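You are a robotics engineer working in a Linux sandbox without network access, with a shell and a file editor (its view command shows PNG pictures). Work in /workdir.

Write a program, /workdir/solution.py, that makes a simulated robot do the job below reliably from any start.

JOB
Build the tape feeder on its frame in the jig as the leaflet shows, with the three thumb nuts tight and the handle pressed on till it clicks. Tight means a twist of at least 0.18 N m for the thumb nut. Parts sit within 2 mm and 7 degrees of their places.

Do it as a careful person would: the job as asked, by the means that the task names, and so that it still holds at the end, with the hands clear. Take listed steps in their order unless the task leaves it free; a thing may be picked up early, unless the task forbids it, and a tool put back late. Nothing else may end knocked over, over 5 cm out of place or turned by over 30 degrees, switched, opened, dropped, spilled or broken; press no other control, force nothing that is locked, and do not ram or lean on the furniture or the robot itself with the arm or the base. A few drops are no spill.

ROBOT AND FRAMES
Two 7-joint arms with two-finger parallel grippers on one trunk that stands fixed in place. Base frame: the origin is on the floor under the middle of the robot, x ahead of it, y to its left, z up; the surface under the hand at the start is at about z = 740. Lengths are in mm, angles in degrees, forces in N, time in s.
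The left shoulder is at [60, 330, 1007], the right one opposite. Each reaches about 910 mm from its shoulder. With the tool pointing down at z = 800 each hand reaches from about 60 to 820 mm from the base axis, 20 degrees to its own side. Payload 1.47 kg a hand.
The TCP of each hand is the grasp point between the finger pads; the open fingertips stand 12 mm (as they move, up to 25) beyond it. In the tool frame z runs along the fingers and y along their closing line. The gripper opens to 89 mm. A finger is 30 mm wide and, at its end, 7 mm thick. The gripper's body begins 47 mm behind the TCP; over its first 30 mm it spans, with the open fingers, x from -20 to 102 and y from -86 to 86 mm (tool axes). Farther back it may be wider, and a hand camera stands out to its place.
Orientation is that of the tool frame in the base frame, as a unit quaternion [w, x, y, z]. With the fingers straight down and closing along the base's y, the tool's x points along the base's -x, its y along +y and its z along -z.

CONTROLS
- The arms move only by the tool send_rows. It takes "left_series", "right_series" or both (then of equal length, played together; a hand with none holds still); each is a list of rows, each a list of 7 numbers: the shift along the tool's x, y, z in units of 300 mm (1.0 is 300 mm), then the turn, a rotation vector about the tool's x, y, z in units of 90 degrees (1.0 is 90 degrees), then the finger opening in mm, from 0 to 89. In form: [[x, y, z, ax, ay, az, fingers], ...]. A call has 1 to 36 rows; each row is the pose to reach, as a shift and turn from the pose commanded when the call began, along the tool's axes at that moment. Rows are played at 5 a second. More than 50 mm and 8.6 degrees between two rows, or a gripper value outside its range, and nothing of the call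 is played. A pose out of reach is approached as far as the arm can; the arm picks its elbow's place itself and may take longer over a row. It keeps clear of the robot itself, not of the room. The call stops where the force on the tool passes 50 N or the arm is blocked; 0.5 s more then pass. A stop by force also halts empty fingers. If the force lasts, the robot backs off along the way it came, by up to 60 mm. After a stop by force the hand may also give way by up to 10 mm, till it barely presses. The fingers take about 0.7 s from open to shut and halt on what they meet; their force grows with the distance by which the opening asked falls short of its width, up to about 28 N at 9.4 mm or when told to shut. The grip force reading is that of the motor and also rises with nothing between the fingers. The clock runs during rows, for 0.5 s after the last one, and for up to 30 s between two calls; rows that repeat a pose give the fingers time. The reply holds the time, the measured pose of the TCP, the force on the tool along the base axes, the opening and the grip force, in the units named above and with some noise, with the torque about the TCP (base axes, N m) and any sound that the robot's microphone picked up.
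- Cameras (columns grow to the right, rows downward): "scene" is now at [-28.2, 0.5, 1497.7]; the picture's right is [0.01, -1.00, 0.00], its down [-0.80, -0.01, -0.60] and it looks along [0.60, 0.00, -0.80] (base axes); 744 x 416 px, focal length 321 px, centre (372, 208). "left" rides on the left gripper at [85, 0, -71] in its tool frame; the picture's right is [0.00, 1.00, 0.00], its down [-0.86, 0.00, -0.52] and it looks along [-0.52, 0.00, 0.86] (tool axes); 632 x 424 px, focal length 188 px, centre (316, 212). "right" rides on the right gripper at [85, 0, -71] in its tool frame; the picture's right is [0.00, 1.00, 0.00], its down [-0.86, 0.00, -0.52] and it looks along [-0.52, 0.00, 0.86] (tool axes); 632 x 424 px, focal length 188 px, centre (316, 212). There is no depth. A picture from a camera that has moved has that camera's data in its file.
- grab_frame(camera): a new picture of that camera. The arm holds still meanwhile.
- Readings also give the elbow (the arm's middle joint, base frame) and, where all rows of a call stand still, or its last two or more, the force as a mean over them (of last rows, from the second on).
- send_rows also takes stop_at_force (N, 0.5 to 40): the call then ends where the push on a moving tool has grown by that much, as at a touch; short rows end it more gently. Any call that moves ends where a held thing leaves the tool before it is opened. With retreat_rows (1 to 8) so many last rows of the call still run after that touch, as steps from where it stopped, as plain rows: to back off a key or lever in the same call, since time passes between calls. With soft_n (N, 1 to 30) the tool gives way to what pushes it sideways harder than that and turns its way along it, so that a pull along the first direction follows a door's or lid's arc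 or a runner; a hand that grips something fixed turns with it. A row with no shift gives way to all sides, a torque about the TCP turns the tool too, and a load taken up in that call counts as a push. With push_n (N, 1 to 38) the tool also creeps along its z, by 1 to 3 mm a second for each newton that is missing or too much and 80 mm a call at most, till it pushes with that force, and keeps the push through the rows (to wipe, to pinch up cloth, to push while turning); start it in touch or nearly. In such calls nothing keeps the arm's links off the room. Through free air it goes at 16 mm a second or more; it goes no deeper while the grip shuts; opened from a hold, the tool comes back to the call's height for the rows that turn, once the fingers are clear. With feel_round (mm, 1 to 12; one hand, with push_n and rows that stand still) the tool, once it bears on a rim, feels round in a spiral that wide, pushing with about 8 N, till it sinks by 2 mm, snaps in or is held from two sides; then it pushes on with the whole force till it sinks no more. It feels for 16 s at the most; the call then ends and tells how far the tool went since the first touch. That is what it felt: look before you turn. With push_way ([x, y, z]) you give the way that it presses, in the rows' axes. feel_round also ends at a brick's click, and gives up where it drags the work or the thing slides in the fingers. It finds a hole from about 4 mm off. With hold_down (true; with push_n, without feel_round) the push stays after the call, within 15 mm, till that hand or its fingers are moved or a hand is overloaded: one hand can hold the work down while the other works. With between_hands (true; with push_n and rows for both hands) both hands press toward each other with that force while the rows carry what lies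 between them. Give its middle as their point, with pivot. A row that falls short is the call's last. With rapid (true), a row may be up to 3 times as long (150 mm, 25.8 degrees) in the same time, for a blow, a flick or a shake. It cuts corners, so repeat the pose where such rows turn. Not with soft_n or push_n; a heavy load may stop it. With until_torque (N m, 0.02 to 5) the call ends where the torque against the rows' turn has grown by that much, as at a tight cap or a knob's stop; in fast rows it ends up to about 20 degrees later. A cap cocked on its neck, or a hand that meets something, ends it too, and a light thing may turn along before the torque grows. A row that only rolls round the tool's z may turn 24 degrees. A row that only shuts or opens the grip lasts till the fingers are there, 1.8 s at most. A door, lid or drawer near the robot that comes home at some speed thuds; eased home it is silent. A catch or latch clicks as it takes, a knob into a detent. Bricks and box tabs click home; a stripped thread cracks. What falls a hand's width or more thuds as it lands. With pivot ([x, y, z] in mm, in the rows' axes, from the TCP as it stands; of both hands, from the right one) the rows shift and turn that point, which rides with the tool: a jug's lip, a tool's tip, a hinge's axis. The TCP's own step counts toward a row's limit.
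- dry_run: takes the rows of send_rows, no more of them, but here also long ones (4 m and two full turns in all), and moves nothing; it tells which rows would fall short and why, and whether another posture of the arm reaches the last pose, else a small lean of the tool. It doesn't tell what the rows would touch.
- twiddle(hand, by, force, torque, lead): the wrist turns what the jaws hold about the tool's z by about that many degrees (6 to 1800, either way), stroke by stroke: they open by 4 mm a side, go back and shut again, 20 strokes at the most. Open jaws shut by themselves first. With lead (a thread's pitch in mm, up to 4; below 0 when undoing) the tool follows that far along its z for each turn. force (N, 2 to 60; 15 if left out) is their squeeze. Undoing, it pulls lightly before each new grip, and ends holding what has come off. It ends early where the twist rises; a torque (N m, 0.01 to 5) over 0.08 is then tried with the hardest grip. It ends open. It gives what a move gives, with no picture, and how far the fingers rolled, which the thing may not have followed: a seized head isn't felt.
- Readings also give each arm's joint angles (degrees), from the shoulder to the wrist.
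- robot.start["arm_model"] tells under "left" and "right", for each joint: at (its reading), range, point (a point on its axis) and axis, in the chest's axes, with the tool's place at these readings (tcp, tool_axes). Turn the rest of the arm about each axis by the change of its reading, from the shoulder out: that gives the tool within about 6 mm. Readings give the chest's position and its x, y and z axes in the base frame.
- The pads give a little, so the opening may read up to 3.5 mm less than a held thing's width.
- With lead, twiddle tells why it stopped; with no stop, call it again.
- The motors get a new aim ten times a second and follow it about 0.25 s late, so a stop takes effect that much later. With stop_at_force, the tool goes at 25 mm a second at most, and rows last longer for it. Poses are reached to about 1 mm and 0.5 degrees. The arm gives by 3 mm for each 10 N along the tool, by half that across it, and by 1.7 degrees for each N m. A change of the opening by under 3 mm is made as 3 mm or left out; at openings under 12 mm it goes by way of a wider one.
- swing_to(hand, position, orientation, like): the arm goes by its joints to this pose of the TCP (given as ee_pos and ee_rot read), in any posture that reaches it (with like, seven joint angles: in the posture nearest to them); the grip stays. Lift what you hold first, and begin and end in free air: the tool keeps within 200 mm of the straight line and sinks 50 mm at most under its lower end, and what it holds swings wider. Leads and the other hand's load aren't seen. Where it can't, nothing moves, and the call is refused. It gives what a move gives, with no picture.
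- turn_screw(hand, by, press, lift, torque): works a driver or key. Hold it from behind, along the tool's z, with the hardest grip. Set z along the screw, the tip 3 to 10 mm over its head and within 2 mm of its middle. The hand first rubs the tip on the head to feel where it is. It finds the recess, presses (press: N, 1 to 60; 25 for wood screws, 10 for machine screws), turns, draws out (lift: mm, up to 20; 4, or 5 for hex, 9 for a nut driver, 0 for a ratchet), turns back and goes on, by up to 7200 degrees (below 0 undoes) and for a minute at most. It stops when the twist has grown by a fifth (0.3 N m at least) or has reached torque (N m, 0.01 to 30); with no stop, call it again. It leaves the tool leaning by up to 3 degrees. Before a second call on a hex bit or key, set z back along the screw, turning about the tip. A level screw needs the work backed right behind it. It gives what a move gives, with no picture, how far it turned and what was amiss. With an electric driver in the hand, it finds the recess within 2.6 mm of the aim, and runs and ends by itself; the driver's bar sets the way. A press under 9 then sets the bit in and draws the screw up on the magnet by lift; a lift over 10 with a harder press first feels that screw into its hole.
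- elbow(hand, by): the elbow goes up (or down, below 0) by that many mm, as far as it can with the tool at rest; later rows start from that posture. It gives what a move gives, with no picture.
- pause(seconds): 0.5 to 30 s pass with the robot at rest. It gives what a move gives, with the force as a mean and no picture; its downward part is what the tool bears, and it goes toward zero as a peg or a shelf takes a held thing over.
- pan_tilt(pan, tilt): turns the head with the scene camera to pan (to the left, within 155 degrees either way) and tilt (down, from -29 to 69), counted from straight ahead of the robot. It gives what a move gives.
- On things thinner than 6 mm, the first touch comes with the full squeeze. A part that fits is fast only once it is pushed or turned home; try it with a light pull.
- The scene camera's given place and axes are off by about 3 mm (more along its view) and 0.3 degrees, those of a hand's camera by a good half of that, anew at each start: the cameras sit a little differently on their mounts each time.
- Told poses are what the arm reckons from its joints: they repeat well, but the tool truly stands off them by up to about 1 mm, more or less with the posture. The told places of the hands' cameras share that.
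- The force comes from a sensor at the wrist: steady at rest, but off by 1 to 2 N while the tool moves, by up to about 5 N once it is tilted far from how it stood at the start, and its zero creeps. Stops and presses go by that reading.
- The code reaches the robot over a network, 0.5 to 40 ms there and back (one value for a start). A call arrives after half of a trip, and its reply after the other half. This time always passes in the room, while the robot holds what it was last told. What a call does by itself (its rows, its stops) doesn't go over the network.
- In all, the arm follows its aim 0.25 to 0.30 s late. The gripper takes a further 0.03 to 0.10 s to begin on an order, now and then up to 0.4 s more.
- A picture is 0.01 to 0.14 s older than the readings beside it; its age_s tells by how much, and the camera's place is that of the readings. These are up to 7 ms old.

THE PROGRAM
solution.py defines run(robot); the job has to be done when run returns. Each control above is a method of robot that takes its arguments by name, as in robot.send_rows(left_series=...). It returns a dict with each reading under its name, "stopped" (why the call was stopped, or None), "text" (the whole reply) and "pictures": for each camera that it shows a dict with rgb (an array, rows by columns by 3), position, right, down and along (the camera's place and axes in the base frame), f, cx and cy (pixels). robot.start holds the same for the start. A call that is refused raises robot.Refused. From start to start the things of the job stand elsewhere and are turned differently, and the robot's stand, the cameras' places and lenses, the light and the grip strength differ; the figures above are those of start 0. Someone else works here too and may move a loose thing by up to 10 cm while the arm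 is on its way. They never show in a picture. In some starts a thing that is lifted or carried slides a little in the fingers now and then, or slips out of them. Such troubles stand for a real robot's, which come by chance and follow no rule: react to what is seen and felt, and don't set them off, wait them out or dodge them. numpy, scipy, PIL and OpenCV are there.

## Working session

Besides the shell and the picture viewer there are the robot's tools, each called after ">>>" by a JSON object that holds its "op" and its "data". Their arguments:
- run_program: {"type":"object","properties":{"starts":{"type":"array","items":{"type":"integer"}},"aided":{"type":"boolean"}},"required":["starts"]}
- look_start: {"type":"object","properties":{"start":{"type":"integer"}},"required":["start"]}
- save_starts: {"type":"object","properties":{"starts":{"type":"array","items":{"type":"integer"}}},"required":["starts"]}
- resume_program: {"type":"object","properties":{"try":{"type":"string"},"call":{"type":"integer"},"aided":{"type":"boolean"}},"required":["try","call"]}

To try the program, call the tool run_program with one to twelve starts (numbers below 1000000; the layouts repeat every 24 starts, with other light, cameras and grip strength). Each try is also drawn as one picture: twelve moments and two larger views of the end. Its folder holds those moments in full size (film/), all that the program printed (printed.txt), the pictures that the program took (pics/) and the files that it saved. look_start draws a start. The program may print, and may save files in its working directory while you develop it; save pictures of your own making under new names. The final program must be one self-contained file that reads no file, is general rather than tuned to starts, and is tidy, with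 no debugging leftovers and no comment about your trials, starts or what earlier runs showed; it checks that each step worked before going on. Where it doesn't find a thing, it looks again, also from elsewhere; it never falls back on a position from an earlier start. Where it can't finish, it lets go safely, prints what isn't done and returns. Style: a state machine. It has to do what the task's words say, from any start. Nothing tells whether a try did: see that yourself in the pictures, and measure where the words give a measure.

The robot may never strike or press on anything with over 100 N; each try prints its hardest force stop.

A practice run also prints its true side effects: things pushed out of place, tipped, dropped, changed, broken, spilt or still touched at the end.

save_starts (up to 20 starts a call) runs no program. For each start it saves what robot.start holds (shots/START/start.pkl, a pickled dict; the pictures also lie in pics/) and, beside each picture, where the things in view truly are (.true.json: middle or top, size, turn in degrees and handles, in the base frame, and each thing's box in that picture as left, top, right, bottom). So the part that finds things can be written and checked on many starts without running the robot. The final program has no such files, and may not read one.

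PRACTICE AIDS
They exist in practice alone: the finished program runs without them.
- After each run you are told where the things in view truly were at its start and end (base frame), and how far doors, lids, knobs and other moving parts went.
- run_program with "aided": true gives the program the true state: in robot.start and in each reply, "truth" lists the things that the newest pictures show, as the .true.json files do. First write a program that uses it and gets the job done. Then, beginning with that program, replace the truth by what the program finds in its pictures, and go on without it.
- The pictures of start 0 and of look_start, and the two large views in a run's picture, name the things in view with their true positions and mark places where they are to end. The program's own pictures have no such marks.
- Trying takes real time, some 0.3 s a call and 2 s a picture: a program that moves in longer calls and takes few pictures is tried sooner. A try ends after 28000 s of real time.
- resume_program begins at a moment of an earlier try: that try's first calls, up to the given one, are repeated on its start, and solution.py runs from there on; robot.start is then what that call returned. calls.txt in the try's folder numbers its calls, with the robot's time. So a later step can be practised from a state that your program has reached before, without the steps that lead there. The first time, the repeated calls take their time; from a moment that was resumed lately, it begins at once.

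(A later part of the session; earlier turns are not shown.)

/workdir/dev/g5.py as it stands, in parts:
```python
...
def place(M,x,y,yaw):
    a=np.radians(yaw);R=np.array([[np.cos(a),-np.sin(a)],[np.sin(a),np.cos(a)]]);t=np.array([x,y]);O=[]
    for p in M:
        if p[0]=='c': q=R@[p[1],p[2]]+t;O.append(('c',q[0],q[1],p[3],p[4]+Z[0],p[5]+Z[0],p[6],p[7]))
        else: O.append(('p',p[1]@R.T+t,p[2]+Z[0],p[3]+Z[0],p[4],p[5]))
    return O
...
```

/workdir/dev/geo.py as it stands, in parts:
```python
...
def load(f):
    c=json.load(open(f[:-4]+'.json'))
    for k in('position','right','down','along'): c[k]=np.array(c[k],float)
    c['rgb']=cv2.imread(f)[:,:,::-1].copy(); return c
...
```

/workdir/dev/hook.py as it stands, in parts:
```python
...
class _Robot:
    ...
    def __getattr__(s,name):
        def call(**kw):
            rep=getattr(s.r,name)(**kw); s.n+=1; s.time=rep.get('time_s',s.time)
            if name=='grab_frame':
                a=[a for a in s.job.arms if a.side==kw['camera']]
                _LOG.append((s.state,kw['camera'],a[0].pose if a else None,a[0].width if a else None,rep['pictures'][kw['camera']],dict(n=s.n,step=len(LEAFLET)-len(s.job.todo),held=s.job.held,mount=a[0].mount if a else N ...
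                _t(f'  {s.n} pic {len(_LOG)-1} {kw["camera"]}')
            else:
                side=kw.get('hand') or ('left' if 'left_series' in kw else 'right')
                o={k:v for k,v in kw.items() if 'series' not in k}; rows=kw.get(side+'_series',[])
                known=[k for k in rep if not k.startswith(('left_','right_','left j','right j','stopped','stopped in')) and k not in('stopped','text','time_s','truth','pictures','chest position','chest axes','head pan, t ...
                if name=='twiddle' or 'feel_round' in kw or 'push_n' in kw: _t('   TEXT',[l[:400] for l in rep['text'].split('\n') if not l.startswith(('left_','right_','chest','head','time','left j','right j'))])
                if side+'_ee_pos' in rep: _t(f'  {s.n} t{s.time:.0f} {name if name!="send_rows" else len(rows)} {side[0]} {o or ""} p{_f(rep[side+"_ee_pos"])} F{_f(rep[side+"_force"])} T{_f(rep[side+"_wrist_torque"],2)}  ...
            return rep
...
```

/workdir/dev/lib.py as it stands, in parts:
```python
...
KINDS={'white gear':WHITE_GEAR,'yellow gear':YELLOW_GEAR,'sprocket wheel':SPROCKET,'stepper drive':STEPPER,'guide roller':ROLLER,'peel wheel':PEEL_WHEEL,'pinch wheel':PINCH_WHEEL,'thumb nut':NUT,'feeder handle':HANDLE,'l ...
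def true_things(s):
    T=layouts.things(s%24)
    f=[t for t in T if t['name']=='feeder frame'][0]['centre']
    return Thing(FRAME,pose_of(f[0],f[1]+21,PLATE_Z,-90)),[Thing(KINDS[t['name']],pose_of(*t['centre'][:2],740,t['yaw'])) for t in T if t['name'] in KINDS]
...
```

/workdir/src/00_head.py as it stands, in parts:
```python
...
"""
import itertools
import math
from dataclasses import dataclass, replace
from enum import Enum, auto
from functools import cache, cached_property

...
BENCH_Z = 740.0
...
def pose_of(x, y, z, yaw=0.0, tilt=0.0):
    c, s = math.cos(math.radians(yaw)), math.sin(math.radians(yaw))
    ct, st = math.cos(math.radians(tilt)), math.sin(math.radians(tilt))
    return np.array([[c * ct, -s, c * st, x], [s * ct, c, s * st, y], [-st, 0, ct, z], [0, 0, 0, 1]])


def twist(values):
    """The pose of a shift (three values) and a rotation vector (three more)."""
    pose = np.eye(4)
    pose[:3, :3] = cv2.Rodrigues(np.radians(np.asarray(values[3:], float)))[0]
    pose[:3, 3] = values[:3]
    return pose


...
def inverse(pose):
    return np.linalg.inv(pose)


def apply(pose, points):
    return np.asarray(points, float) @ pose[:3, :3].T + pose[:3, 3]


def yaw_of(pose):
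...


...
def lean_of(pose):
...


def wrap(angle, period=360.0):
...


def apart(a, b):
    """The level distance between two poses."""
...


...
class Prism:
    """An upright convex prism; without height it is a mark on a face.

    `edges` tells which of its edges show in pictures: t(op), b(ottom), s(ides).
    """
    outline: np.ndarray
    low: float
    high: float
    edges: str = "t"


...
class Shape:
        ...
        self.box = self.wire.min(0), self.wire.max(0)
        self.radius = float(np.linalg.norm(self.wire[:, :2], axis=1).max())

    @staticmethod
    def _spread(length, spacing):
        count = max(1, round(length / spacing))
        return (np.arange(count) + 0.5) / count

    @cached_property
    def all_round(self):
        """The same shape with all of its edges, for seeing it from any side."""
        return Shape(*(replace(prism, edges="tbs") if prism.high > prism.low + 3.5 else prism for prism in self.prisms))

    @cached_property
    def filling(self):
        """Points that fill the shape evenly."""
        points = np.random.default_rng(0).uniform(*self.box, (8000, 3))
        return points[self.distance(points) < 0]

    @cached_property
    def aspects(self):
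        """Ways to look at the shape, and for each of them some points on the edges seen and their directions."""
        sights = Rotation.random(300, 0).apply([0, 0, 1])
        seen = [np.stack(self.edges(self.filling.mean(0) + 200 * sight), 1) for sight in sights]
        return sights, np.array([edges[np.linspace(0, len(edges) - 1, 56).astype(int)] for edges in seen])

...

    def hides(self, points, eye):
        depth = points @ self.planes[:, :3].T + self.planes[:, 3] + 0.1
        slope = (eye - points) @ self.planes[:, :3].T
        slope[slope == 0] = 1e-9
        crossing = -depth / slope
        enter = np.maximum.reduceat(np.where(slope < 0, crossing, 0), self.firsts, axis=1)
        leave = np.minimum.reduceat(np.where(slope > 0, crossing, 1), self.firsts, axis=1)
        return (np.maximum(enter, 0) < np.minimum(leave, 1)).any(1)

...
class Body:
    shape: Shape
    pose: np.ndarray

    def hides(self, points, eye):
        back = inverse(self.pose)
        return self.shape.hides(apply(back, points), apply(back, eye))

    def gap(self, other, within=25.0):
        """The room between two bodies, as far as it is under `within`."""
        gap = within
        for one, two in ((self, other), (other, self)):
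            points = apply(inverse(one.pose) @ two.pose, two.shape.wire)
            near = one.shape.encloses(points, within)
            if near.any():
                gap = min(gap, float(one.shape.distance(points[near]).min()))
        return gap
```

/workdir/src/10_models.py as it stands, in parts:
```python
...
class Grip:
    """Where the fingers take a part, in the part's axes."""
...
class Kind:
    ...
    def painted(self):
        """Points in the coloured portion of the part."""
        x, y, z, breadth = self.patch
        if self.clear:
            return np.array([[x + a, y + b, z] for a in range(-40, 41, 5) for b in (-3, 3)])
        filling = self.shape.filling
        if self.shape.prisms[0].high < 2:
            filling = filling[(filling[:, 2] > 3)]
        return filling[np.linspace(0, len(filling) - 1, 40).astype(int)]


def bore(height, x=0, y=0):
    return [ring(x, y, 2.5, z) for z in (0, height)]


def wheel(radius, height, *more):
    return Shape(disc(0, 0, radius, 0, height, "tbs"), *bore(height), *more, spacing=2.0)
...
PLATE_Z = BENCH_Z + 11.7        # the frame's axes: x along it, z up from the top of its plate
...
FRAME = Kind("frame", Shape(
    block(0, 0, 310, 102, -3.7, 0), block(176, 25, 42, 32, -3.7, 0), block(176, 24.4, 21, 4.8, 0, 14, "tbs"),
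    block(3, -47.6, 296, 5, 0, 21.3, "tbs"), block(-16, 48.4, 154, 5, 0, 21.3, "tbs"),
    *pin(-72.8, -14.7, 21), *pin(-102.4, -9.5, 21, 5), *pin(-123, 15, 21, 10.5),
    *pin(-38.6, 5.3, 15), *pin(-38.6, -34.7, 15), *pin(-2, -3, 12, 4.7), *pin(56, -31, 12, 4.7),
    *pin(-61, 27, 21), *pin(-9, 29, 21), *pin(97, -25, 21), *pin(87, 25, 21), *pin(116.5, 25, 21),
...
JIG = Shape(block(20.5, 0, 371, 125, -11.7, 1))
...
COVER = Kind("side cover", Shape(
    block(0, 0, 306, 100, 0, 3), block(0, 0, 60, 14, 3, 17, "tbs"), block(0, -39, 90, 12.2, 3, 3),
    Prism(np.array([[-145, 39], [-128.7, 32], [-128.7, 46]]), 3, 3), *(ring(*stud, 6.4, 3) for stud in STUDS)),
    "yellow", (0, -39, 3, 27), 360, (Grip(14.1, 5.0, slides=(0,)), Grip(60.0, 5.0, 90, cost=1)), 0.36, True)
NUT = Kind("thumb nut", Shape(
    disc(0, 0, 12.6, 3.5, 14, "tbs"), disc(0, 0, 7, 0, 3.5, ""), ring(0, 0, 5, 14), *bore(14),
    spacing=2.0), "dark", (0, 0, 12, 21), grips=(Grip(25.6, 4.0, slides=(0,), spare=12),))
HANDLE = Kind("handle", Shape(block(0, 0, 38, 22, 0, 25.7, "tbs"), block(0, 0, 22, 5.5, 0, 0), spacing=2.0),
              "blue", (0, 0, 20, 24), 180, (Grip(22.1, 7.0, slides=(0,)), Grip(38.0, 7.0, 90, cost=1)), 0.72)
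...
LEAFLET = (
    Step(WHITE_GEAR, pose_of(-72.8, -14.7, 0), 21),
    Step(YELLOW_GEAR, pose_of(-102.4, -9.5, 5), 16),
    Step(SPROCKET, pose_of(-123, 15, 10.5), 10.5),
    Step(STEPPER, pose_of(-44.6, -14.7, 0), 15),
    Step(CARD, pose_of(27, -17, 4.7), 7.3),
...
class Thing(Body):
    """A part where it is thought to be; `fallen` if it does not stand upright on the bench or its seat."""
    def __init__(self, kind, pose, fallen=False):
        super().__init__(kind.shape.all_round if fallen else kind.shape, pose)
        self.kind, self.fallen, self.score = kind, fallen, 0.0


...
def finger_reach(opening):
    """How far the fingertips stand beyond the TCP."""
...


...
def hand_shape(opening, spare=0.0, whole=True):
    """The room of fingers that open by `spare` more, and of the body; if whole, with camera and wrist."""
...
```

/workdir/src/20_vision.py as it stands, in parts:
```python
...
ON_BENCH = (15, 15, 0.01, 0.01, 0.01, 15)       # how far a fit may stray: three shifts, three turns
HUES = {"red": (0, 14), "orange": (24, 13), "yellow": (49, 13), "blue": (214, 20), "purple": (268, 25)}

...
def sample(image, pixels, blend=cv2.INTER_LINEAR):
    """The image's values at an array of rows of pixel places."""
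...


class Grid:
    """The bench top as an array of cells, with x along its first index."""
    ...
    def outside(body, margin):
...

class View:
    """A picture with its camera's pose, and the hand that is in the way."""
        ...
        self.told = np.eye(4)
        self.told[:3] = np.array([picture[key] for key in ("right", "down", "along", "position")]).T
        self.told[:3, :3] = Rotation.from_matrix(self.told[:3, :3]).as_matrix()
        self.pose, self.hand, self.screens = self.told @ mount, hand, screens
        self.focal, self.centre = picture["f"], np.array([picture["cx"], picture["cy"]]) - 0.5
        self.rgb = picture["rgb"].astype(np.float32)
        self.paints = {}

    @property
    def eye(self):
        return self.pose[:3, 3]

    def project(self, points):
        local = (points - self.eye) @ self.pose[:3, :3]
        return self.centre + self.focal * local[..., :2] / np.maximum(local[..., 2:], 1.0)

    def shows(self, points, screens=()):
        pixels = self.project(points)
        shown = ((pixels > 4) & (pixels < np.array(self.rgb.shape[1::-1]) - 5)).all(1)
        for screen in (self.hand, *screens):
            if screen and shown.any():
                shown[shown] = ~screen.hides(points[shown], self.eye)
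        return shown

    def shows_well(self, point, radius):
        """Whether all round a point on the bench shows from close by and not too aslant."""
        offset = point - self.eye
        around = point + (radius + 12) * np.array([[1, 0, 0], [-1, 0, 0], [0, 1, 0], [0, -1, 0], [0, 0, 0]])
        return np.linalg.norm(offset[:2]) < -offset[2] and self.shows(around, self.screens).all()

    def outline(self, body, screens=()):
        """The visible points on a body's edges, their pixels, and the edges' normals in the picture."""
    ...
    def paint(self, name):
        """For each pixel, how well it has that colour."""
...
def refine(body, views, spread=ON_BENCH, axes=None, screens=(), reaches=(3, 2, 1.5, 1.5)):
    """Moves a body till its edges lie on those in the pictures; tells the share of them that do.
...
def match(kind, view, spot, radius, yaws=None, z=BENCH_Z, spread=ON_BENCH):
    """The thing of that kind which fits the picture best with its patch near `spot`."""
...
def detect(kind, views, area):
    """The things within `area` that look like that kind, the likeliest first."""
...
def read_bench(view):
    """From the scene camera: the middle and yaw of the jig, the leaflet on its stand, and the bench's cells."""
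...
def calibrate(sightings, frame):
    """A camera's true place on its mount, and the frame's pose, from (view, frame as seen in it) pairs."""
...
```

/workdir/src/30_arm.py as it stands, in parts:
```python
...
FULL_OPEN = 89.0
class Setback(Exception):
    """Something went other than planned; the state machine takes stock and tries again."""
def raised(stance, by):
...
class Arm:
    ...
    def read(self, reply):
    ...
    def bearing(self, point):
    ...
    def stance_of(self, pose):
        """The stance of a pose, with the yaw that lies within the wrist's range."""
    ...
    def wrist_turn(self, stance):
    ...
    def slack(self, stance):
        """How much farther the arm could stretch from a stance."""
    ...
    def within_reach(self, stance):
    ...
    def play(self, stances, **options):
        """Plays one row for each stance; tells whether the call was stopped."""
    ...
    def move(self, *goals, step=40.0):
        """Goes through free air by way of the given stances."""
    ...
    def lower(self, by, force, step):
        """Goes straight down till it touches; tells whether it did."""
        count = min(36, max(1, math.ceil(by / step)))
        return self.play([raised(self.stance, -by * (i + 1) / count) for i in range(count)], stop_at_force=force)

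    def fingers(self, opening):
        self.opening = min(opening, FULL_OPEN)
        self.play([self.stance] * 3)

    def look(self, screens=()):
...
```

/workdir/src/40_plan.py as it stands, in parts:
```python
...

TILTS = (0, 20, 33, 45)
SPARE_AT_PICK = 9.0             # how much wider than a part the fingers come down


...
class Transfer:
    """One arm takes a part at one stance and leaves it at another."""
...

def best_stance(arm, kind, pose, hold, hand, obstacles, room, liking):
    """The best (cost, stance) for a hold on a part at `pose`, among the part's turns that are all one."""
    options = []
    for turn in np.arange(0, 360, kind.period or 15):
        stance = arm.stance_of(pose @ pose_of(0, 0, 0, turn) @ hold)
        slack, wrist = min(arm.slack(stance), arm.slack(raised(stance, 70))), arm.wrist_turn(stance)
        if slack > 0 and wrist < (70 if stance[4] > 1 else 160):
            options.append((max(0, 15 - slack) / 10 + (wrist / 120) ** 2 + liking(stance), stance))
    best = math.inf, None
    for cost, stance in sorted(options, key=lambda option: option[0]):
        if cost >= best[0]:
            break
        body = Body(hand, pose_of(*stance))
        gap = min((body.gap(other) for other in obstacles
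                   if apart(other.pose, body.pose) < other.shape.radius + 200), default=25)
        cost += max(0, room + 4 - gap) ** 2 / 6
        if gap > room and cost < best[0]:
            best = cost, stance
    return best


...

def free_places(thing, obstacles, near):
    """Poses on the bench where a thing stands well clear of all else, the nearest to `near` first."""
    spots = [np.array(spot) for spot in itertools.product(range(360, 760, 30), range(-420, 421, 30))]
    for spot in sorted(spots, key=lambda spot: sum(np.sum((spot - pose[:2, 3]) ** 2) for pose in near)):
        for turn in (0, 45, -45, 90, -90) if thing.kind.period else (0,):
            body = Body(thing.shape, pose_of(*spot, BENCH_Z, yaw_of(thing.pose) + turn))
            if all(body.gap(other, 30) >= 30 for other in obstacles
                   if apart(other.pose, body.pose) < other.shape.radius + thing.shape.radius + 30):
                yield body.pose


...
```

```bash
cd /workdir; cp -r src src_bak_019
cat > src/25_fallen.py <<'E'


# ---------------------------------------------------------------- finding a part that has fallen

class Clues:
    """What a view shows of a part's colour, and of edges that no known body accounts for."""

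    def __init__(self, view, kind, known):
        self.view, self.kind = view, kind
        unknown = np.ones(view.rgb.shape[:2], np.float32)
        for body in known:
            for pixel in view.outline(body)[1]:
                cv2.circle(unknown, np.rint(pixel).astype(int).tolist(), 3, 0, -1)
        edges = view.grain * unknown[..., None]
        self.edges = 0.6 * edges + cv2.GaussianBlur(edges, (0, 0), 3)
        self.paint = cv2.GaussianBlur(view.paint(kind.paint), (0, 0), 1.5)
        self.hint = cv2.GaussianBlur(np.linalg.norm(edges, axis=2), (0, 0), 10) * cv2.blur(self.paint, (9, 9))

    def merits(self, middles, turns):
        """How well the part fits with its middle at each of those places, turned in each of those ways."""
        view, shape = self.view, self.kind.shape.all_round
        sights, aspects = shape.aspects
        aspect = aspects[(turns.inv().apply(view.eye - middles) @ sights.T).argmax(1)]
        axes = turns.as_matrix().transpose(0, 2, 1)
        pixels, ahead, inner = (view.project((points - shape.middle) @ axes + middles[:, None])
                                for points in (aspect[:, :, 0], aspect.sum(2), self.kind.painted))
        across, down = np.moveaxis(ahead - pixels, 2, 0)
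        grain = sample(self.edges, pixels)
        agreement = grain[..., 0] * (down ** 2 - across ** 2) - grain[..., 1] * 2 * across * down
        edges = (np.maximum(agreement, 0) / (across ** 2 + down ** 2 + 0.1)).mean(1)
        return edges + 0.5 * sample(self.paint, inner).mean(1)


def rate(clues, shown, middles, turns):
    """The merit of each pose over the views that show its place."""
    merits = np.zeros(len(middles))
    for clue, shows in zip(clues, shown):
        if shows.any():
            merits[shows] += clue.merits(middles[shows], turns[shows])
    return merits / (shown.sum(0) + 0.5)


def scatter(kind, clues, cells, random, count=12000):
    """Draws poses over the cells, mostly where the clues point; tells also which views show each."""
    places = np.dstack([random.choice(cells, (400, 200)), random.uniform(BENCH_Z, BENCH_Z + 62, (400, 200))])
    hints = np.array([sample(clue.hint, clue.view.project(places)).ravel() for clue in clues])
    places = places.reshape(-1, 3)
    shown = np.array([clue.view.shows(places, clue.view.screens) & clue.view.is_near(places) for clue in clues])
    odds = np.exp(3 * (shown * np.log(hints + 1e-3)).sum(0) / np.maximum(shown.sum(0), 1)) * shown.any(0) + 1e-15
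    chosen = random.choice(len(odds), count, p=odds / odds.sum())
    leans = random.choice((10, 35) if kind.clear else (35, 180), count) * np.sqrt(random.random(count))
    first, last = random.uniform(0, 360, (2, count))
    turns = Rotation.from_euler("ZYZ", np.c_[first, leans, last], degrees=True)
    middles = places[chosen] + turns.apply(kind.shape.all_round.middle - kind.painted.mean(0))
    return shown[:, chosen], middles, turns


def likely_poses(kind, clues, cells):
    """Improves scattered poses by small random steps, and gives the best ones that differ."""
    random = np.random.default_rng(0)
    shown, middles, turns = scatter(kind, clues, cells, random)
    merits = rate(clues, shown, middles, turns)
    for count, rounds, stride in ((1500, 8, 4.0), (400, 20, 2.0), (100, 40, 1.0)):
        best = np.argsort(-merits)[:count]
        middles, turns, merits, shown = middles[best], turns[best], merits[best], shown[:, best]
        for _ in range(rounds):
            shifts, swings = random.normal(0, stride, (2, count, 3)) * random.random((2, count, 1))
            moved, turned = middles + shifts, Rotation.from_rotvec(1.5 * swings / kind.shape.radius) * turns
            trial = rate(clues, shown, moved, turned)
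            better = trial > merits
            middles[better], merits[better] = moved[better], trial[better]
            turns = Rotation.from_quat(np.where(better[:, None], turned.as_quat(), turns.as_quat()))
    poses = []
    for index in np.argsort(-merits):
        pose = twist([*middles[index], *turns[index].as_rotvec(degrees=True)]) @ pose_of(*-kind.shape.all_round.middle)
        if not any(kind.alike(pose, other, 5, 20) for other in poses):
            poses.append(pose)
    return poses[:10]


def locate(kind, views, known, cells, guesses=()):
    """The things of that kind that may lie in any way over the cells, the likeliest first."""
    clues = [Clues(view, kind, known) for view in views]
    screens = [body for body in known if not body.clear]
    things = []
    for pose in (*guesses, *likely_poses(kind, clues, cells)):
        thing = Thing(kind, pose, fallen=True)
        spot = apply(pose, [thing.shape.middle])
        shown = np.array([view.shows(spot, view.screens) & view.is_near(spot) for view in views])
        seeing = list(itertools.compress(views, shown[:, 0]))
        share = refine(thing, seeing, (5, 5, 5, 12, 12, 12), screens=screens, reaches=(3, 3, 2, 2, 1.5, 1.5))
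        merit = rate(clues, shown, apply(thing.pose, [thing.shape.middle]), Rotation.from_matrix([thing.pose[:3, :3]]))
        footing = min(thing.lowest - BENCH_Z, *(thing.gap(body) for body in known))
        thing.score = share + merit[0] + 0.05 * thing.pose[2, 2] - 0.1 * max(0, abs(footing) - 2)
        thing.parts = share, merit[0], footing
        things.append(thing)
    return sorted(things, key=lambda thing: -thing.score)
E
python - <<'E'
import re
def sub(f,a,b,n=1):
    s=open(f).read(); assert s.count(a)>=1,(f,a); open(f,'w').write(s.replace(a,b) if n==0 else s.replace(a,b,n))
H='src/00_head.py'
sub(H,'import itertools\nimport math\n','import itertools\nimport math\nfrom contextlib import suppress\n')
sub(H,'''    @cached_property
    def aspects(self):''','''    @cached_property
    def middle(self):
        return self.filling.mean(0)

    @cached_property
    def aspects(self):''')
sub(H,'self.edges(self.filling.mean(0) + 200 * sight)','self.edges(self.middle + 200 * sight)')
sub(H,'''    pose: np.ndarray

    def hides(''','''    pose: np.ndarray
    clear: bool = False

    @property
    def lowest(self):
        return float(apply(self.pose, self.shape.wire)[:, 2].min())

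    def hides(''')
M='src/10_models.py'
sub(M,'''        return filling[np.linspace(0, len(filling) - 1, 40).astype(int)]
''','''        return filling[np.linspace(0, len(filling) - 1, 40).astype(int)]

    def alike(self, one, two, shift, turn):
        """Whether two poses of the part are all one, to within that shift and turn."""
        change = inverse(one) @ two
        return np.linalg.norm(change[:3, 3]) < shift and lean_of(change) < turn \\
            and (not self.period or abs(wrap(yaw_of(change), self.period)) < turn)
''')
sub(M,'if fallen else kind.shape, pose)','if fallen else kind.shape, pose, kind.clear)')
V='src/20_vision.py'
sub(V,'''    def shows_well(self''','''    def is_near(self, points):
        return np.linalg.norm(points - self.eye, axis=1) < 2.2 * (self.eye[2] - BENCH_Z)

    def shows_well(self''')
A='src/30_arm.py'
sub(A,'''        """Goes straight down till it touches; tells whether it did."""
        count = min(36, max(1, math.ceil(by / step)))''','''        """Goes straight down, or up, till it touches; tells whether it did."""
        count = min(36, max(1, math.ceil(abs(by) / step)))''')
sub(A,'''    def fingers(self''','''    def lift_elbow(self):
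        """Brings the elbow up again where it has drifted aside, which would run a joint to its end."""
        if abs(self.joints[2]) > 20 and abs(self.joints[5]) > 12:
            self.read(self.robot.elbow(hand=self.side, by=300))

    def fingers(self''')
P='src/40_plan.py'
sub(P,'''def best_stance(''','''def clearance(body, obstacles, within=25.0):
    return min((body.gap(other, within) for other in obstacles
                if apart(other.pose, body.pose) < other.shape.radius + body.reach + within), default=within)


def best_stance(''')
sub(P,'''        body = Body(hand, pose_of(*stance))
        gap = min((body.gap(other) for other in obstacles
                   if apart(other.pose, body.pose) < other.shape.radius + 200), default=25)
''','''        gap = clearance(Body(hand, pose_of(*stance)), obstacles)
''')
sub(H,'''    def hides(self, points, eye):
        back''','''    @property
    def reach(self):
        """How far the body extends from its origin, seen from above, at the most."""
        return self.shape.radius + self.shape.box[1][2] * np.linalg.norm(self.pose[:2, 2])

    def hides(self, points, eye):
        back''')
sub(P,'other.shape.radius + body.reach + within','other.reach + body.reach + within')
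sub(P,'''            if all(body.gap(other, 30) >= 30 for other in obstacles
                   if apart(other.pose, body.pose) < other.shape.radius + thing.shape.radius + 30):
''','''            if clearance(body, obstacles, 30) >= 30:
''')
open(P,'a').write('''

def pinches(thing):
    """The ways to take a fallen part between two level faces, the best first: (cost, width, pose, tilt).

    `pose` is the hand's, and `tilt` is the one to which it then turns to bring the part most nearly upright.
    """
    ways, tilts = [], np.arange(RIGHTING_TILTS[0], RIGHTING_TILTS[1] + 1, 2)
    for prism in (prism for prism in thing.shape.prisms if prism.high > prism.low):
        middle, height = np.r_[prism.outline.mean(0), (prism.low + prism.high) / 2], prism.high - prism.low
        faces = [[*face, 0] for face in (prism.outline + np.roll(prism.outline, 1, 0)) / 2 - middle[:2]]
        for face in (*faces[::1 + len(faces) // 30], [0, 0, height / 2], [0, 0, -height / 2]):
            width = 2 * float(np.linalg.norm(face))
            x, y, slope = thing.pose[:3, :3] @ face * 2 / width
            if not 4 < width < 72 or abs(slope) > 0.65:
                continue
            doubt = 6 * abs(slope) + 6 / height + np.linalg.norm(middle - thing.shape.middle) / 8
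            for tilt, slide, beyond in itertools.product((RIGHTING_TILTS[0], *TILTS), (0, -8, 8), (0, 4, 9)):
                pose = pose_of(*apply(thing.pose, middle), math.degrees(math.atan2(-x, y)), tilt)
                across, _, along = pose[:3, :3].T @ thing.pose[:3, 2]
                uprightness = along * np.cos(np.radians(tilts)) - across * np.sin(np.radians(tilts))
                costs = np.degrees(np.arccos(np.clip(uprightness, -1, 1))) / 8 + abs(tilts) / 40
                cost = doubt + costs.min() + abs(tilt) / 12 + abs(slide + tilts[costs.argmin()] / 8) / 8 - beyond / 5
                pose = pose @ pose_of(slide, 0, finger_reach(width) - beyond)
                ways.append((cost, round(width, 1), pose, tilts[costs.argmin()]))
    return sorted(ways, key=lambda way: way[0])


def plan_rescue(arms, thing, obstacles, near):
    """A transfer that takes a part as it lies and stands it as upright as it can on a free place, or None."""
    best = None
    for (cost, width, pose, tilt), arm, spare in itertools.product(pinches(thing), arms, (10.0, 5.0)):
        if best and cost >= best.cost:
            break
        pick, hand = arm.stance_of(pose), Body(hand_shape(width, spare), pose)
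        if min(arm.slack(pick), arm.slack(raised(pick, 70))) <= 0 or hand.lowest < BENCH_Z + 1 \\
                or arm.wrist_turn(pick) > (90 if pick[4] > 21 else 160) or hand.gap(thing, 2) < -1.5:
            continue
        gap = clearance(hand, obstacles, 6)
        cost += (6 - gap) ** 2 / 8 + 10 / spare + (arm.wrist_turn(pick) / 120) ** 2
        if gap > 0 and (best is None or cost < best.cost):
            best = Transfer(cost, arm, Grip(width, 0, spare=14), spare, pick, np.r_[pick[:4], tilt], thing.pose, None)
    return best and with_free_place(best, thing, obstacles, near)


def with_free_place(transfer, thing, obstacles, near):
    """Completes a rescue by the place for the part; a hand that leans far does so across the arm's plane."""
    arm, tilt = transfer.arm, transfer.drop[4]
    held, hand = inverse(pose_of(*transfer.pick)) @ thing.pose, hand_shape(transfer.grip.width, transfer.grip.spare)
    bodies = [Body(shape, pose_of(0, 0, 0, 0, tilt) @ pose) for shape, pose in ((hand, np.eye(4)), (thing.shape, held))]
    height = BENCH_Z - min(body.lowest for body in bodies)
    for spot in spots((thing.pose, near)):
        yaws = [arm.bearing(spot) + 180 + turn for turn in ((90, -90) if tilt > 25 else range(-135, 136, 15))]
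        for yaw in sorted(yaws, key=lambda yaw: abs(yaw - transfer.pick[3])):
            drop = np.array([*spot, height, yaw, tilt])
            pose = pose_of(*drop)
            if 40 < arm.slack(drop) < 270 and clearance(Body(thing.shape, pose @ held), obstacles, 35) >= 35 \\
                    and clearance(Body(hand, pose), obstacles) > 15:
                return replace(transfer, drop=drop, goal=pose @ held)
    return None
''')
sub(P,'''def free_places(thing, obstacles, near):
    """Poses on the bench where a thing stands well clear of all else, the nearest to `near` first."""
    spots = [np.array(spot) for spot in itertools.product(range(360, 760, 30), range(-420, 421, 30))]
    for spot in sorted(spots, key=lambda spot: sum(np.sum((spot - pose[:2, 3]) ** 2) for pose in near)):
''','''def spots(near):
    """Places in the middle of the bench, the nearest to those poses first."""
    grid = np.array(list(itertools.product(range(360, 760, 30), range(-420, 421, 30))))
    return sorted(grid, key=lambda spot: sum(np.sum((spot - pose[:2, 3]) ** 2) for pose in near))


def free_places(thing, obstacles, near):
    """Poses on the bench where a thing stands well clear of all else."""
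    for spot in spots(near):
''')
sub(P,'TILTS = (0, 20, 33, 45)\n','TILTS = (0, 20, 33, 45)\nRIGHTING_TILTS = (-20, 68)      # between these, camera and wrist stay clear of the bench\n')
E
cat > src/50_job.py <<'E'


# ---------------------------------------------------------------- the state machine

TRAVEL_Z = BENCH_Z + 90         # of an empty hand's TCP
CARRY_Z = BENCH_Z + 60          # of a carried part's base
SURVEYS = (((365, 420, 920, 180, 0), (545, 420, 920, 180, 0), (710, 400, 890, 180, 25),
            (710, 140, 890, 180, 25), (545, 140, 920, 180, 0), (365, 140, 920, 180, 0)),
           ((330, 520, 900, 180, 0), (470, 520, 900, 180, 0), (620, 500, 890, 180, 20),
            (740, 280, 900, 180, 35), (620, 280, 890, 180, 10), (620, 30, 890, 180, 15),
            (470, 30, 900, 180, 0), (470, 280, 900, 180, 0), (330, 280, 900, 180, 0), (330, 30, 900, 180, 0)))
SEEK_RADIUS, LEAST_FALLEN_SCORE = 110, 1.0
INSERTIONS = {NUT: (3, 0.8, 7), HANDLE: (5, 1.5, 10)}   # force, mm a row, and how high it may stay
PLAIN_INSERTION = (5, 1.5, 2.5)
NUT_LEAD, THREAD_TURNS, STROKE_SPARE = 0.8, 10, 8.0
SEATING_TORQUE, TIGHTENING_TORQUE, PROVING_TORQUE = 0.12, 0.3, 0.22
PRESS_FORCES = (22, 32, 40)
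ATTEMPTS_PER_STEP = 24


class State(Enum):
    ORIENT = auto()
    SURVEY = auto()
    PLAN = auto()
    INSPECT = auto()
    GRASP = auto()
    CARRY = auto()
    SET_DOWN = auto()
    ALIGN = auto()
    INSERT = auto()
    SCREW = auto()
    PRESS = auto()
    CHECK = auto()
    RECOVER = auto()
    SEEK = auto()
    LEAVE = auto()
    END = auto()


ATTEMPT_STATES = (State.SURVEY, State.INSPECT, State.RECOVER, State.SEEK)


class Job:
    def __init__(self, robot):
        self.robot = robot
        self.arms = [Arm(robot, side) for side in ("left", "right")]
        self.todo = list(LEAFLET)
        self.frame = self.leaflet = self.bench = None
        self.loose, self.fitted = [], []
        self.part = self.transfer = None
        self.held = self.gripped = None         # the part's pose in the hand's axes: now, and at first
        self.held_width = 0.0
        self.spot = None                        # where to seek the part, once the fingers have been at it
        self.fastened = False
        self.attempts = self.surveys = 0

    def run(self):
        state = State.ORIENT
        while state is not State.END:
            self.attempts += state in ATTEMPT_STATES
            if self.attempts > ATTEMPTS_PER_STEP:
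                state = State.LEAVE
            try:
                state = getattr(self, state.name.lower())()
            except (Setback, self.robot.Refused) as trouble:
                print(f"{state.name}: {trouble}")
                state = State.END if state is State.LEAVE else State.RECOVER
        print("not done: " + ", ".join(step.kind.name for step in self.todo) if self.todo else "done")

    # ---- what is known

    @property
    def step(self):
        return self.todo[0]

    @property
    def arm(self):
        return self.transfer.arm

    @property
    def seat(self):
        return self.frame.pose @ self.step.seat

    @property
    def screens(self):
        return (self.leaflet,) if self.leaflet else ()

    @property
    def porch(self):
        """The x up to which a hand may turn and go sideways, clear of the leaflet."""
        return self.leaflet.pose[0, 3] - 175 if self.leaflet else math.inf

    def obstacles(self, but=None):
        things = [thing for thing in self.fitted + self.loose if thing is not but]
        return [self.frame, Body(JIG, self.frame.pose), *self.screens, *things]

    def missing(self, kind):
        """How many parts of that kind are still to be fitted and not known to lie anywhere."""
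        return sum(step.kind is kind for step in self.todo) - sum(thing.kind is kind for thing in self.loose)

    def over_seat(self, pose):
        return pose[2, 3] - self.seat[2, 3]

    def on_pins(self, pose):
        """Whether the part, at that pose, is on the pins of its seat, however far down."""
        seat = pose_of(0, 0, self.over_seat(pose)) @ self.seat
        turn = 15 if self.step.kind in (NUT, HANDLE) else 6
        return self.over_seat(pose) < self.step.entry + 1 and self.step.kind.alike(seat, pose, 4, turn)

    def bare_bench(self):
        area = self.bench.copy()
        for body in self.obstacles():
            area &= Grid.outside(body, 2)
        return area

    def search(self, views):
        """Looks in the views for the missing parts, as they stand on the bench."""
        area = self.bare_bench()
        kinds = dict.fromkeys(step.kind for step in self.todo if self.missing(step.kind) > 0)
        things = [thing for kind in kinds for thing in detect(kind, views, area)]
        for thing in sorted(things, key=lambda thing: -thing.score):
            if self.missing(thing.kind) > 0 and clearance(thing, self.loose) > -4:
                self.loose.append(thing)

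    def update(self, view):
        """Checks the loose parts that a view shows well, and looks for those that have left their places."""
        for thing in list(self.loose):
            spot = apply(thing.pose, thing.kind.patch[:3])
            if thing is self.part or view.shows_well(spot, 0.5 * thing.kind.patch[3]):
                self.loose.remove(thing)
                again = match(thing.kind, view, spot[:2], 7)
                if again and again.score > thing.kind.least:
                    self.loose.append(again)
        self.search([view])

    # ---- moving about

    def travel(self, arm, goal, height=TRAVEL_Z):
        """Moves one arm, with the other one out of its way."""
        for other in self.arms:
            if other is not arm and np.linalg.norm(other.stance - other.home) > 20:
                self.go(other, other.home, TRAVEL_Z)
        self.go(arm, goal, height)

    def go(self, arm, goal, height):
        """Up, across and down; near the leaflet only straight toward it or away from it."""
        start, end = (raised(stance, max(0, height - stance[2])) for stance in (arm.stance, goal))
        way = [start, end, goal]
        if np.linalg.norm(end - start) > 30:
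            way[1:1] = [arm.within_reach(np.r_[self.porch, stance[1:]])
                        for stance in (start, end) if stance[0] > self.porch]
        way = [stance for before, stance in zip([arm.stance] + way, way) if abs(stance - before).max() > 0.01]
        arm.move(*way, step=40 if arm.opening else 30)
        if arm.opening:
            arm.lift_elbow()

    def let_go(self, spare=None):
        arm = self.arm
        arm.fingers(self.held_width + (spare or self.transfer.grip.spare))
        self.held = None
        arm.move(raised(arm.stance, 24), step=8)

    def check_hold(self):
        if self.arm.width < self.held_width - 3 or "left the tool" in self.arm.stop:
            self.held = None
            raise Setback(f"the {self.part.kind.name} has slipped out")

    # ---- finding the frame and the parts

    def orient(self):
        for arm in self.arms:
            arm.opening = FULL_OPEN
            arm.lift_elbow()
            self.go(arm, arm.home, TRAVEL_Z)
        for pan, tilt in ((0, 50), (10, 58), (-10, 44)):
            self.robot.pan_tilt(pan=pan, tilt=tilt)
            picture = self.robot.grab_frame(camera="scene")["pictures"]["scene"]
            jig, self.leaflet, self.bench = read_bench(View(picture))
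            if jig is not None:
                for arm in self.arms:
                    self.find_frame(arm, jig)
                return State.SURVEY
        raise Setback("the jig is not to be seen")

    def find_frame(self, arm, jig):
        """Looks at the frame from three sides, which also tells how the camera sits on its mount."""
        arm.mount, sightings = None, []
        spot = jig[:3, 3] + [0, 80 * arm.sign, 85]
        for yaw in (180, 180 - 90 * arm.sign, 180 + 90 * arm.sign):
            self.travel(arm, arm.within_reach(arm.stance_of(pose_of(*spot, yaw))))
            view = arm.look()
            if sightings:
                first = sightings[0][1]
                seen = match(FRAME, view, apply(first, FRAME.patch[:3])[:2], 8, [yaw_of(first)], PLATE_Z)
            else:
                yaws = [yaw_of(jig) + flip + turn for flip in (0, 180) for turn in np.arange(-6, 6.1, 1.5)]
                seen = match(FRAME, view, jig[:2, 3], 30, yaws, PLATE_Z)
            if not seen or refine(seen, [view], (3, 3, 3, 0.6, 0.6, 1), reaches=FAR_REACHES) < FRAME.least:
                raise Setback("the frame is not to be seen in the jig")
            sightings.append((view, seen.pose))
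        first = sightings[0][1]
        arm.mount, arm.frame = calibrate(sightings, pose_of(*first[:2, 3], PLATE_Z, yaw_of(first)))
        self.frame = Thing(FRAME, arm.frame)

    def survey(self):
        """Looks over the whole bench with the hands' cameras, from other places each time."""
        kind, views = self.step.kind, []
        for arm in sorted(self.arms, key=lambda arm: -np.linalg.norm(arm.stance - arm.home)):
            arm.opening = FULL_OPEN
            for stance in SURVEYS[self.surveys % 2]:
                self.travel(arm, np.array(stance, float) * [1, arm.sign, 1, 1, 1])
                views.append(arm.look(self.screens))
        self.surveys += 1
        self.loose, self.spot = [], None
        self.search(views)
        if self.missing(kind):
            thing = locate(kind, views, self.obstacles(), Grid.cells[self.bench])[0]
            if thing.score > 0.8 * LEAST_FALLEN_SCORE:
                self.spot = thing.pose[:2, 3]
                return State.SEEK
        return State.PLAN

    def seek(self):
        """Looks from three sides for the part, however it lies, round the spot where it was last."""
        kind, views = self.step.kind, []
        x, y = min(self.spot[0], self.porch), self.spot[1]
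        arm = max(self.arms, key=lambda arm: arm.sign * y + 0.4 * np.linalg.norm(arm.stance[:2] - arm.home[:2]))
        arm.opening = FULL_OPEN
        yaws = [arm.bearing((x, y)) + 180 + turn for turn in (-90, 0, 90)]
        for yaw in yaws if arm.stance[3] < yaws[1] else reversed(yaws):
            self.travel(arm, arm.within_reach(np.array([x, y, TRAVEL_Z, yaw, 0])))
            views.append(arm.look(self.screens))
        self.loose = [thing for thing in self.loose if thing is not self.part]
        near = self.bench & (np.linalg.norm(Grid.cells - self.spot, axis=2) < SEEK_RADIUS + kind.shape.radius)
        guesses = [pose_of(0, 0, height) @ self.seat for height in (0, 5)]
        guesses += [thing.pose for thing in detect(kind, views, near & self.bare_bench())]
        thing = locate(kind, views, self.obstacles(), Grid.cells[near], guesses)[0]
        if thing.score < LEAST_FALLEN_SCORE:
            self.spot = None
            return State.PLAN if self.surveys % 2 == 0 else State.SURVEY
        return self.take_up(thing)

    def take_up(self, thing):
        """Goes on with a part that has been found again: on its seat, upright on the bench, or fallen."""
        kind, pose = thing.kind, thing.pose
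        if self.on_pins(pose):
            if self.over_seat(pose) < 2.5 and (self.fastened or kind not in (NUT, HANDLE)):
                return self.accept()
            thing = Thing(kind, pose_of(0, 0, self.over_seat(pose)) @ self.seat)
        elif lean_of(pose) < 8 and pose[2, 3] < BENCH_Z + 3:
            self.loose.append(Thing(kind, pose_of(*pose[:2, 3], BENCH_Z, yaw_of(pose))))
            self.choose(self.loose[-1:])
            return State.INSPECT
        self.loose.append(thing)
        self.choose([thing])
        return State.GRASP

    # ---- bringing a part

    def plan(self):
        if not self.todo:
            return State.LEAVE
        parts = [thing for thing in self.loose if thing.kind is self.step.kind]
        if not parts:
            return State.SURVEY
        self.choose(parts)
        return State.INSPECT

    def choose(self, parts):
        """Plans the transfer of one of the parts: to its seat, or else to a place from where that works."""
        def liking(stance):
            """The camera is to see the frame, not the bench beyond its ends."""
            return max(0, abs(apply(inverse(self.frame.pose) @ pose_of(*stance), [-60, 0, 0])[0]) - 130) / 30

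        direct = partial(plan_transfer, tilts=(0,) if self.step.kind is NUT else TILTS, liking=liking)
        self.part, self.spot = parts[0], parts[0].pose[:2, 3]
        for planner in (plan_rescue,) if self.part.fallen else (direct, plan_relay, plan_rescue):
            options = [(planner(self.arms, part, self.seat, self.obstacles(part)), part) for part in parts]
            options = [option for option in options if option[0]]
            if options:
                self.transfer, self.part = min(options, key=lambda option: option[0].cost)
                self.spot = self.part.pose[:2, 3]
                return
        raise Setback(f"there is no way to take the {self.step.kind.name}")

    def inspect(self):
        """Looks at the part from just over it, and from higher up if it has gone."""
        arm, kind, expected = self.arm, self.step.kind, self.part.pose
        arm.opening = FULL_OPEN
        for height in (62, 160):
            self.travel(arm, arm.within_reach(raised(self.transfer.pick, height)))
            self.update(arm.look(self.screens))
            near = [thing for thing in self.loose if thing.kind is kind and apart(thing.pose, expected) < 25]
            if near and height < 100:
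                self.choose(near)
                return State.GRASP
            if not self.missing(kind):
                print(f"the {kind.name} has been moved")
                return State.PLAN
        return State.SEEK

    def grasp(self):
        arm, transfer, part = self.arm, self.transfer, self.part
        arm.opening = min(transfer.grip.width + transfer.spare, FULL_OPEN)
        self.travel(arm, raised(transfer.pick, 28))
        if arm.lower(28, 6, 3.5):
            raise Setback(f"the fingers met something on the way to the {part.kind.name}")
        if refine(Body(part.shape, part.pose), [arm.look()], (1.5, 1.5, 0.01, 0.01, 0.01, 2)) < 0.7 * part.kind.least:
            raise Setback(f"the {part.kind.name} is not between the fingers")
        arm.fingers(0)
        self.held_width = arm.width
        if arm.width < 3 or abs(arm.width - transfer.grip.width) > (8 if part.fallen else 3):
            raise Setback(f"the fingers missed the {part.kind.name}")
        part.pose = transfer.start
        part.score = refine(part, [arm.look()], (2, 2, 0.01, 0.01, 0.01, 3))
        self.loose.remove(part)
        self.held = self.gripped = inverse(arm.pose) @ part.pose
        return State.INSERT if self.on_pins(part.pose) else State.CARRY

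    def carry(self):
        arm, transfer = self.arm, self.transfer
        self.spot = None
        if arm.lower(-12, 12, 4):
            self.check_hold()
            raise Setback(f"the {self.part.kind.name} is caught")
        height = transfer.pick[2] + CARRY_Z - Body(self.part.shape, transfer.start).lowest
        self.travel(arm, np.r_[transfer.drop[:2], height, transfer.drop[3], transfer.pick[4]], height)
        self.check_hold()
        return State.ALIGN if self.on_pins(transfer.goal) else State.SET_DOWN

    def set_down(self):
        """Stands the part on the bench, and has another look at it."""
        arm, drop = self.arm, self.transfer.drop
        arm.move(raised(drop, 50), raised(drop, 15), step=15)
        arm.lower(24, 3, 1.2)
        self.let_go()
        arm.move(raised(arm.stance, 40) * [1, 1, 1, 1, 0], step=10)
        self.spot = self.transfer.goal[:2, 3]
        return State.SEEK

    # ---- fitting a part

    def track(self, view):
        """Finds how the part now sits between the fingers."""
        arm, part = self.arm, self.part
        start = arm.pose @ self.gripped
        axes = pose_of(*apply(arm.pose, [0, 0, -18]), yaw_of(arm.pose))
        trials = []
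        for sunk in (0, 3, 6, 9):
            part.pose = pose_of(0, 0, -sunk) @ start
            score = refine(part, [view], (0.3, 0.4, 3, 0.2, 1.5 if part.kind.period else 0.3, 0.3), axes)
            trials.append((score - 0.01 * sunk, part.pose))
        part.score, part.pose = max(trials, key=lambda trial: trial[0])
        self.held = inverse(arm.pose) @ part.pose

    def stance_for(self, goal):
        """The stance that puts the held part at `goal`, or at a turn of it that is all one."""
        turn = yaw_of(inverse(goal) @ self.arm.pose @ self.held)
        period = self.part.kind.period
        turn = period * round(turn / period) if period else turn
        return self.arm.stance_of(goal @ pose_of(0, 0, 0, turn) @ inverse(self.held))

    def seat_in(self, view, part):
        """The seat's pose as this view shows it, with the part in the way."""
        frame = Thing(FRAME, self.arm.frame)
        screens = [thing for thing in (*self.fitted, part) if not thing.clear]
        refine(frame, [view], (1, 1, 0.6, 0.15, 0.15, 0.3), self.seat, screens)
        return frame.pose @ self.step.seat

    def align(self):
        """Brings the part just over its pins, by two looks at both."""
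        arm, entry = self.arm, self.step.entry
        for height in (entry + 8, entry + 4):
            view = arm.look()
            self.track(view)
            arm.move(raised(self.stance_for(self.seat_in(view, self.part)), height), step=10)
            self.check_hold()
        return State.INSERT

    def insert(self):
        """Lowers the part over its pins, giving way to what pushes it aside."""
        arm, kind = self.arm, self.step.kind
        force, pace, enough = INSERTIONS.get(kind, PLAIN_INSERTION)
        arm.heard, rest = "", arm.force
        for attempt in range(6):
            touched = arm.lower(self.over_seat(arm.aim @ self.held) + 1.5, force + attempt, pace)
            self.check_hold()
            push = arm.force - rest
            if touched and self.over_seat(arm.pose @ self.held) > enough:
                self.track(arm.look())
            if not touched or self.over_seat(arm.pose @ self.held) <= enough:
                break
            arm.move(arm.stance + [*(0.15 * push[:2]), 0.5, 0, 0])
        else:
            if self.over_seat(arm.pose @ self.held) < self.step.entry - 4:
                self.held = None
            raise Setback(f"the {kind.name} does not go down on its seat")
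        if kind is NUT:
            return State.SCREW
        self.let_go()
        return State.PRESS if kind is HANDLE else State.CHECK

    def free_sweep(self, stance):
        """The yaws, to either side of a stance's, between which open fingers can roll untouched."""
        hand, ends = hand_shape(NUT.grips[0].width, STROKE_SPARE), []
        for way in (5, -5):
            trials = (stance + [0, 0, 0, turn, 0] for turn in range(way, 18 * way, way))
            free = itertools.takewhile(lambda trial: self.arm.wrist_turn(trial) < 135 and clearance(
                Body(hand, pose_of(*trial)), self.obstacles()) > 2, trials)
            ends.append([stance, *free][-1][3])
        return ends

    def stroke(self, hub, first, last, step, torque):
        """Takes a new grip on the nut and turns it clockwise; tells whether it resisted with that torque."""
        arm, width = self.arm, NUT.grips[0].width
        offset = np.zeros(3) if self.held is None else self.held[:3, 3] * [1, 1, 0]

        def roll(to, level, lead, step):
            start = arm.stance[3]
            yaws = np.linspace(start, to, 1 + math.ceil(abs(to - start) / step))
            return [np.r_[apply(pose_of(*hub[:2], level + lead * (yaw - start) / 360, yaw), -offset), yaw, 0]
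                    for yaw in yaws]

        if self.held is None:
            arm.opening = width + STROKE_SPARE
            rows = roll(first, hub[2], 0, 22)
        else:
            rows = roll(first, arm.stance[2], 0, 22)
        self.held = None
        if arm.play(rows):
            raise Setback(f"the hand was stopped at the nut: {arm.stop}")
        arm.opening = 0
        arm.play([arm.stance])
        if abs(arm.width - width) > 3:
            raise Setback("the fingers missed the thumb nut")
        arm.play(roll(last, arm.stance[2], NUT_LEAD, step), until_torque=torque)
        return "torque grew" in arm.stop

    def screw(self):
        """Runs the nut down stroke by stroke, tightens it, and proves that it is tight."""
        arm, grip = self.arm, NUT.grips[0]
        level = self.seat[2, 3] + grip.depth + 2 + finger_reach(grip.width)
        hub = np.r_[(arm.pose @ self.held)[:2, 3], level, arm.stance[3], 0]
        first, last = self.free_sweep(hub)
        near = max(last, first - 60)
        for _ in range(math.ceil(THREAD_TURNS * 360 / max(first - last, 45))):
            if self.stroke(hub, first, last, 22, SEATING_TORQUE):
                self.stroke(hub, first, near, 4, TIGHTENING_TORQUE)
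                if self.stroke(hub, first, near, 4, PROVING_TORQUE):
                    self.fastened = True
                    self.let_go(STROKE_SPARE)
                    return State.CHECK
        raise Setback("the thumb nut does not get tight")

    def press(self):
        """Presses on the handle with shut fingers, harder each time, till it clicks."""
        arm = self.arm
        arm.fingers(0)
        above = arm.stance
        top = self.seat[2, 3] + HANDLE.shape.box[1][2] + finger_reach(0)
        for force in PRESS_FORCES:
            arm.lower(arm.stance[2] - top + 26, force, 1.2)
            self.fastened = self.fastened or "snap" in arm.heard
            if self.fastened:
                break
        arm.move(above, step=8)
        if not self.fastened:
            raise Setback("the handle did not click")
        return State.CHECK

    def check(self):
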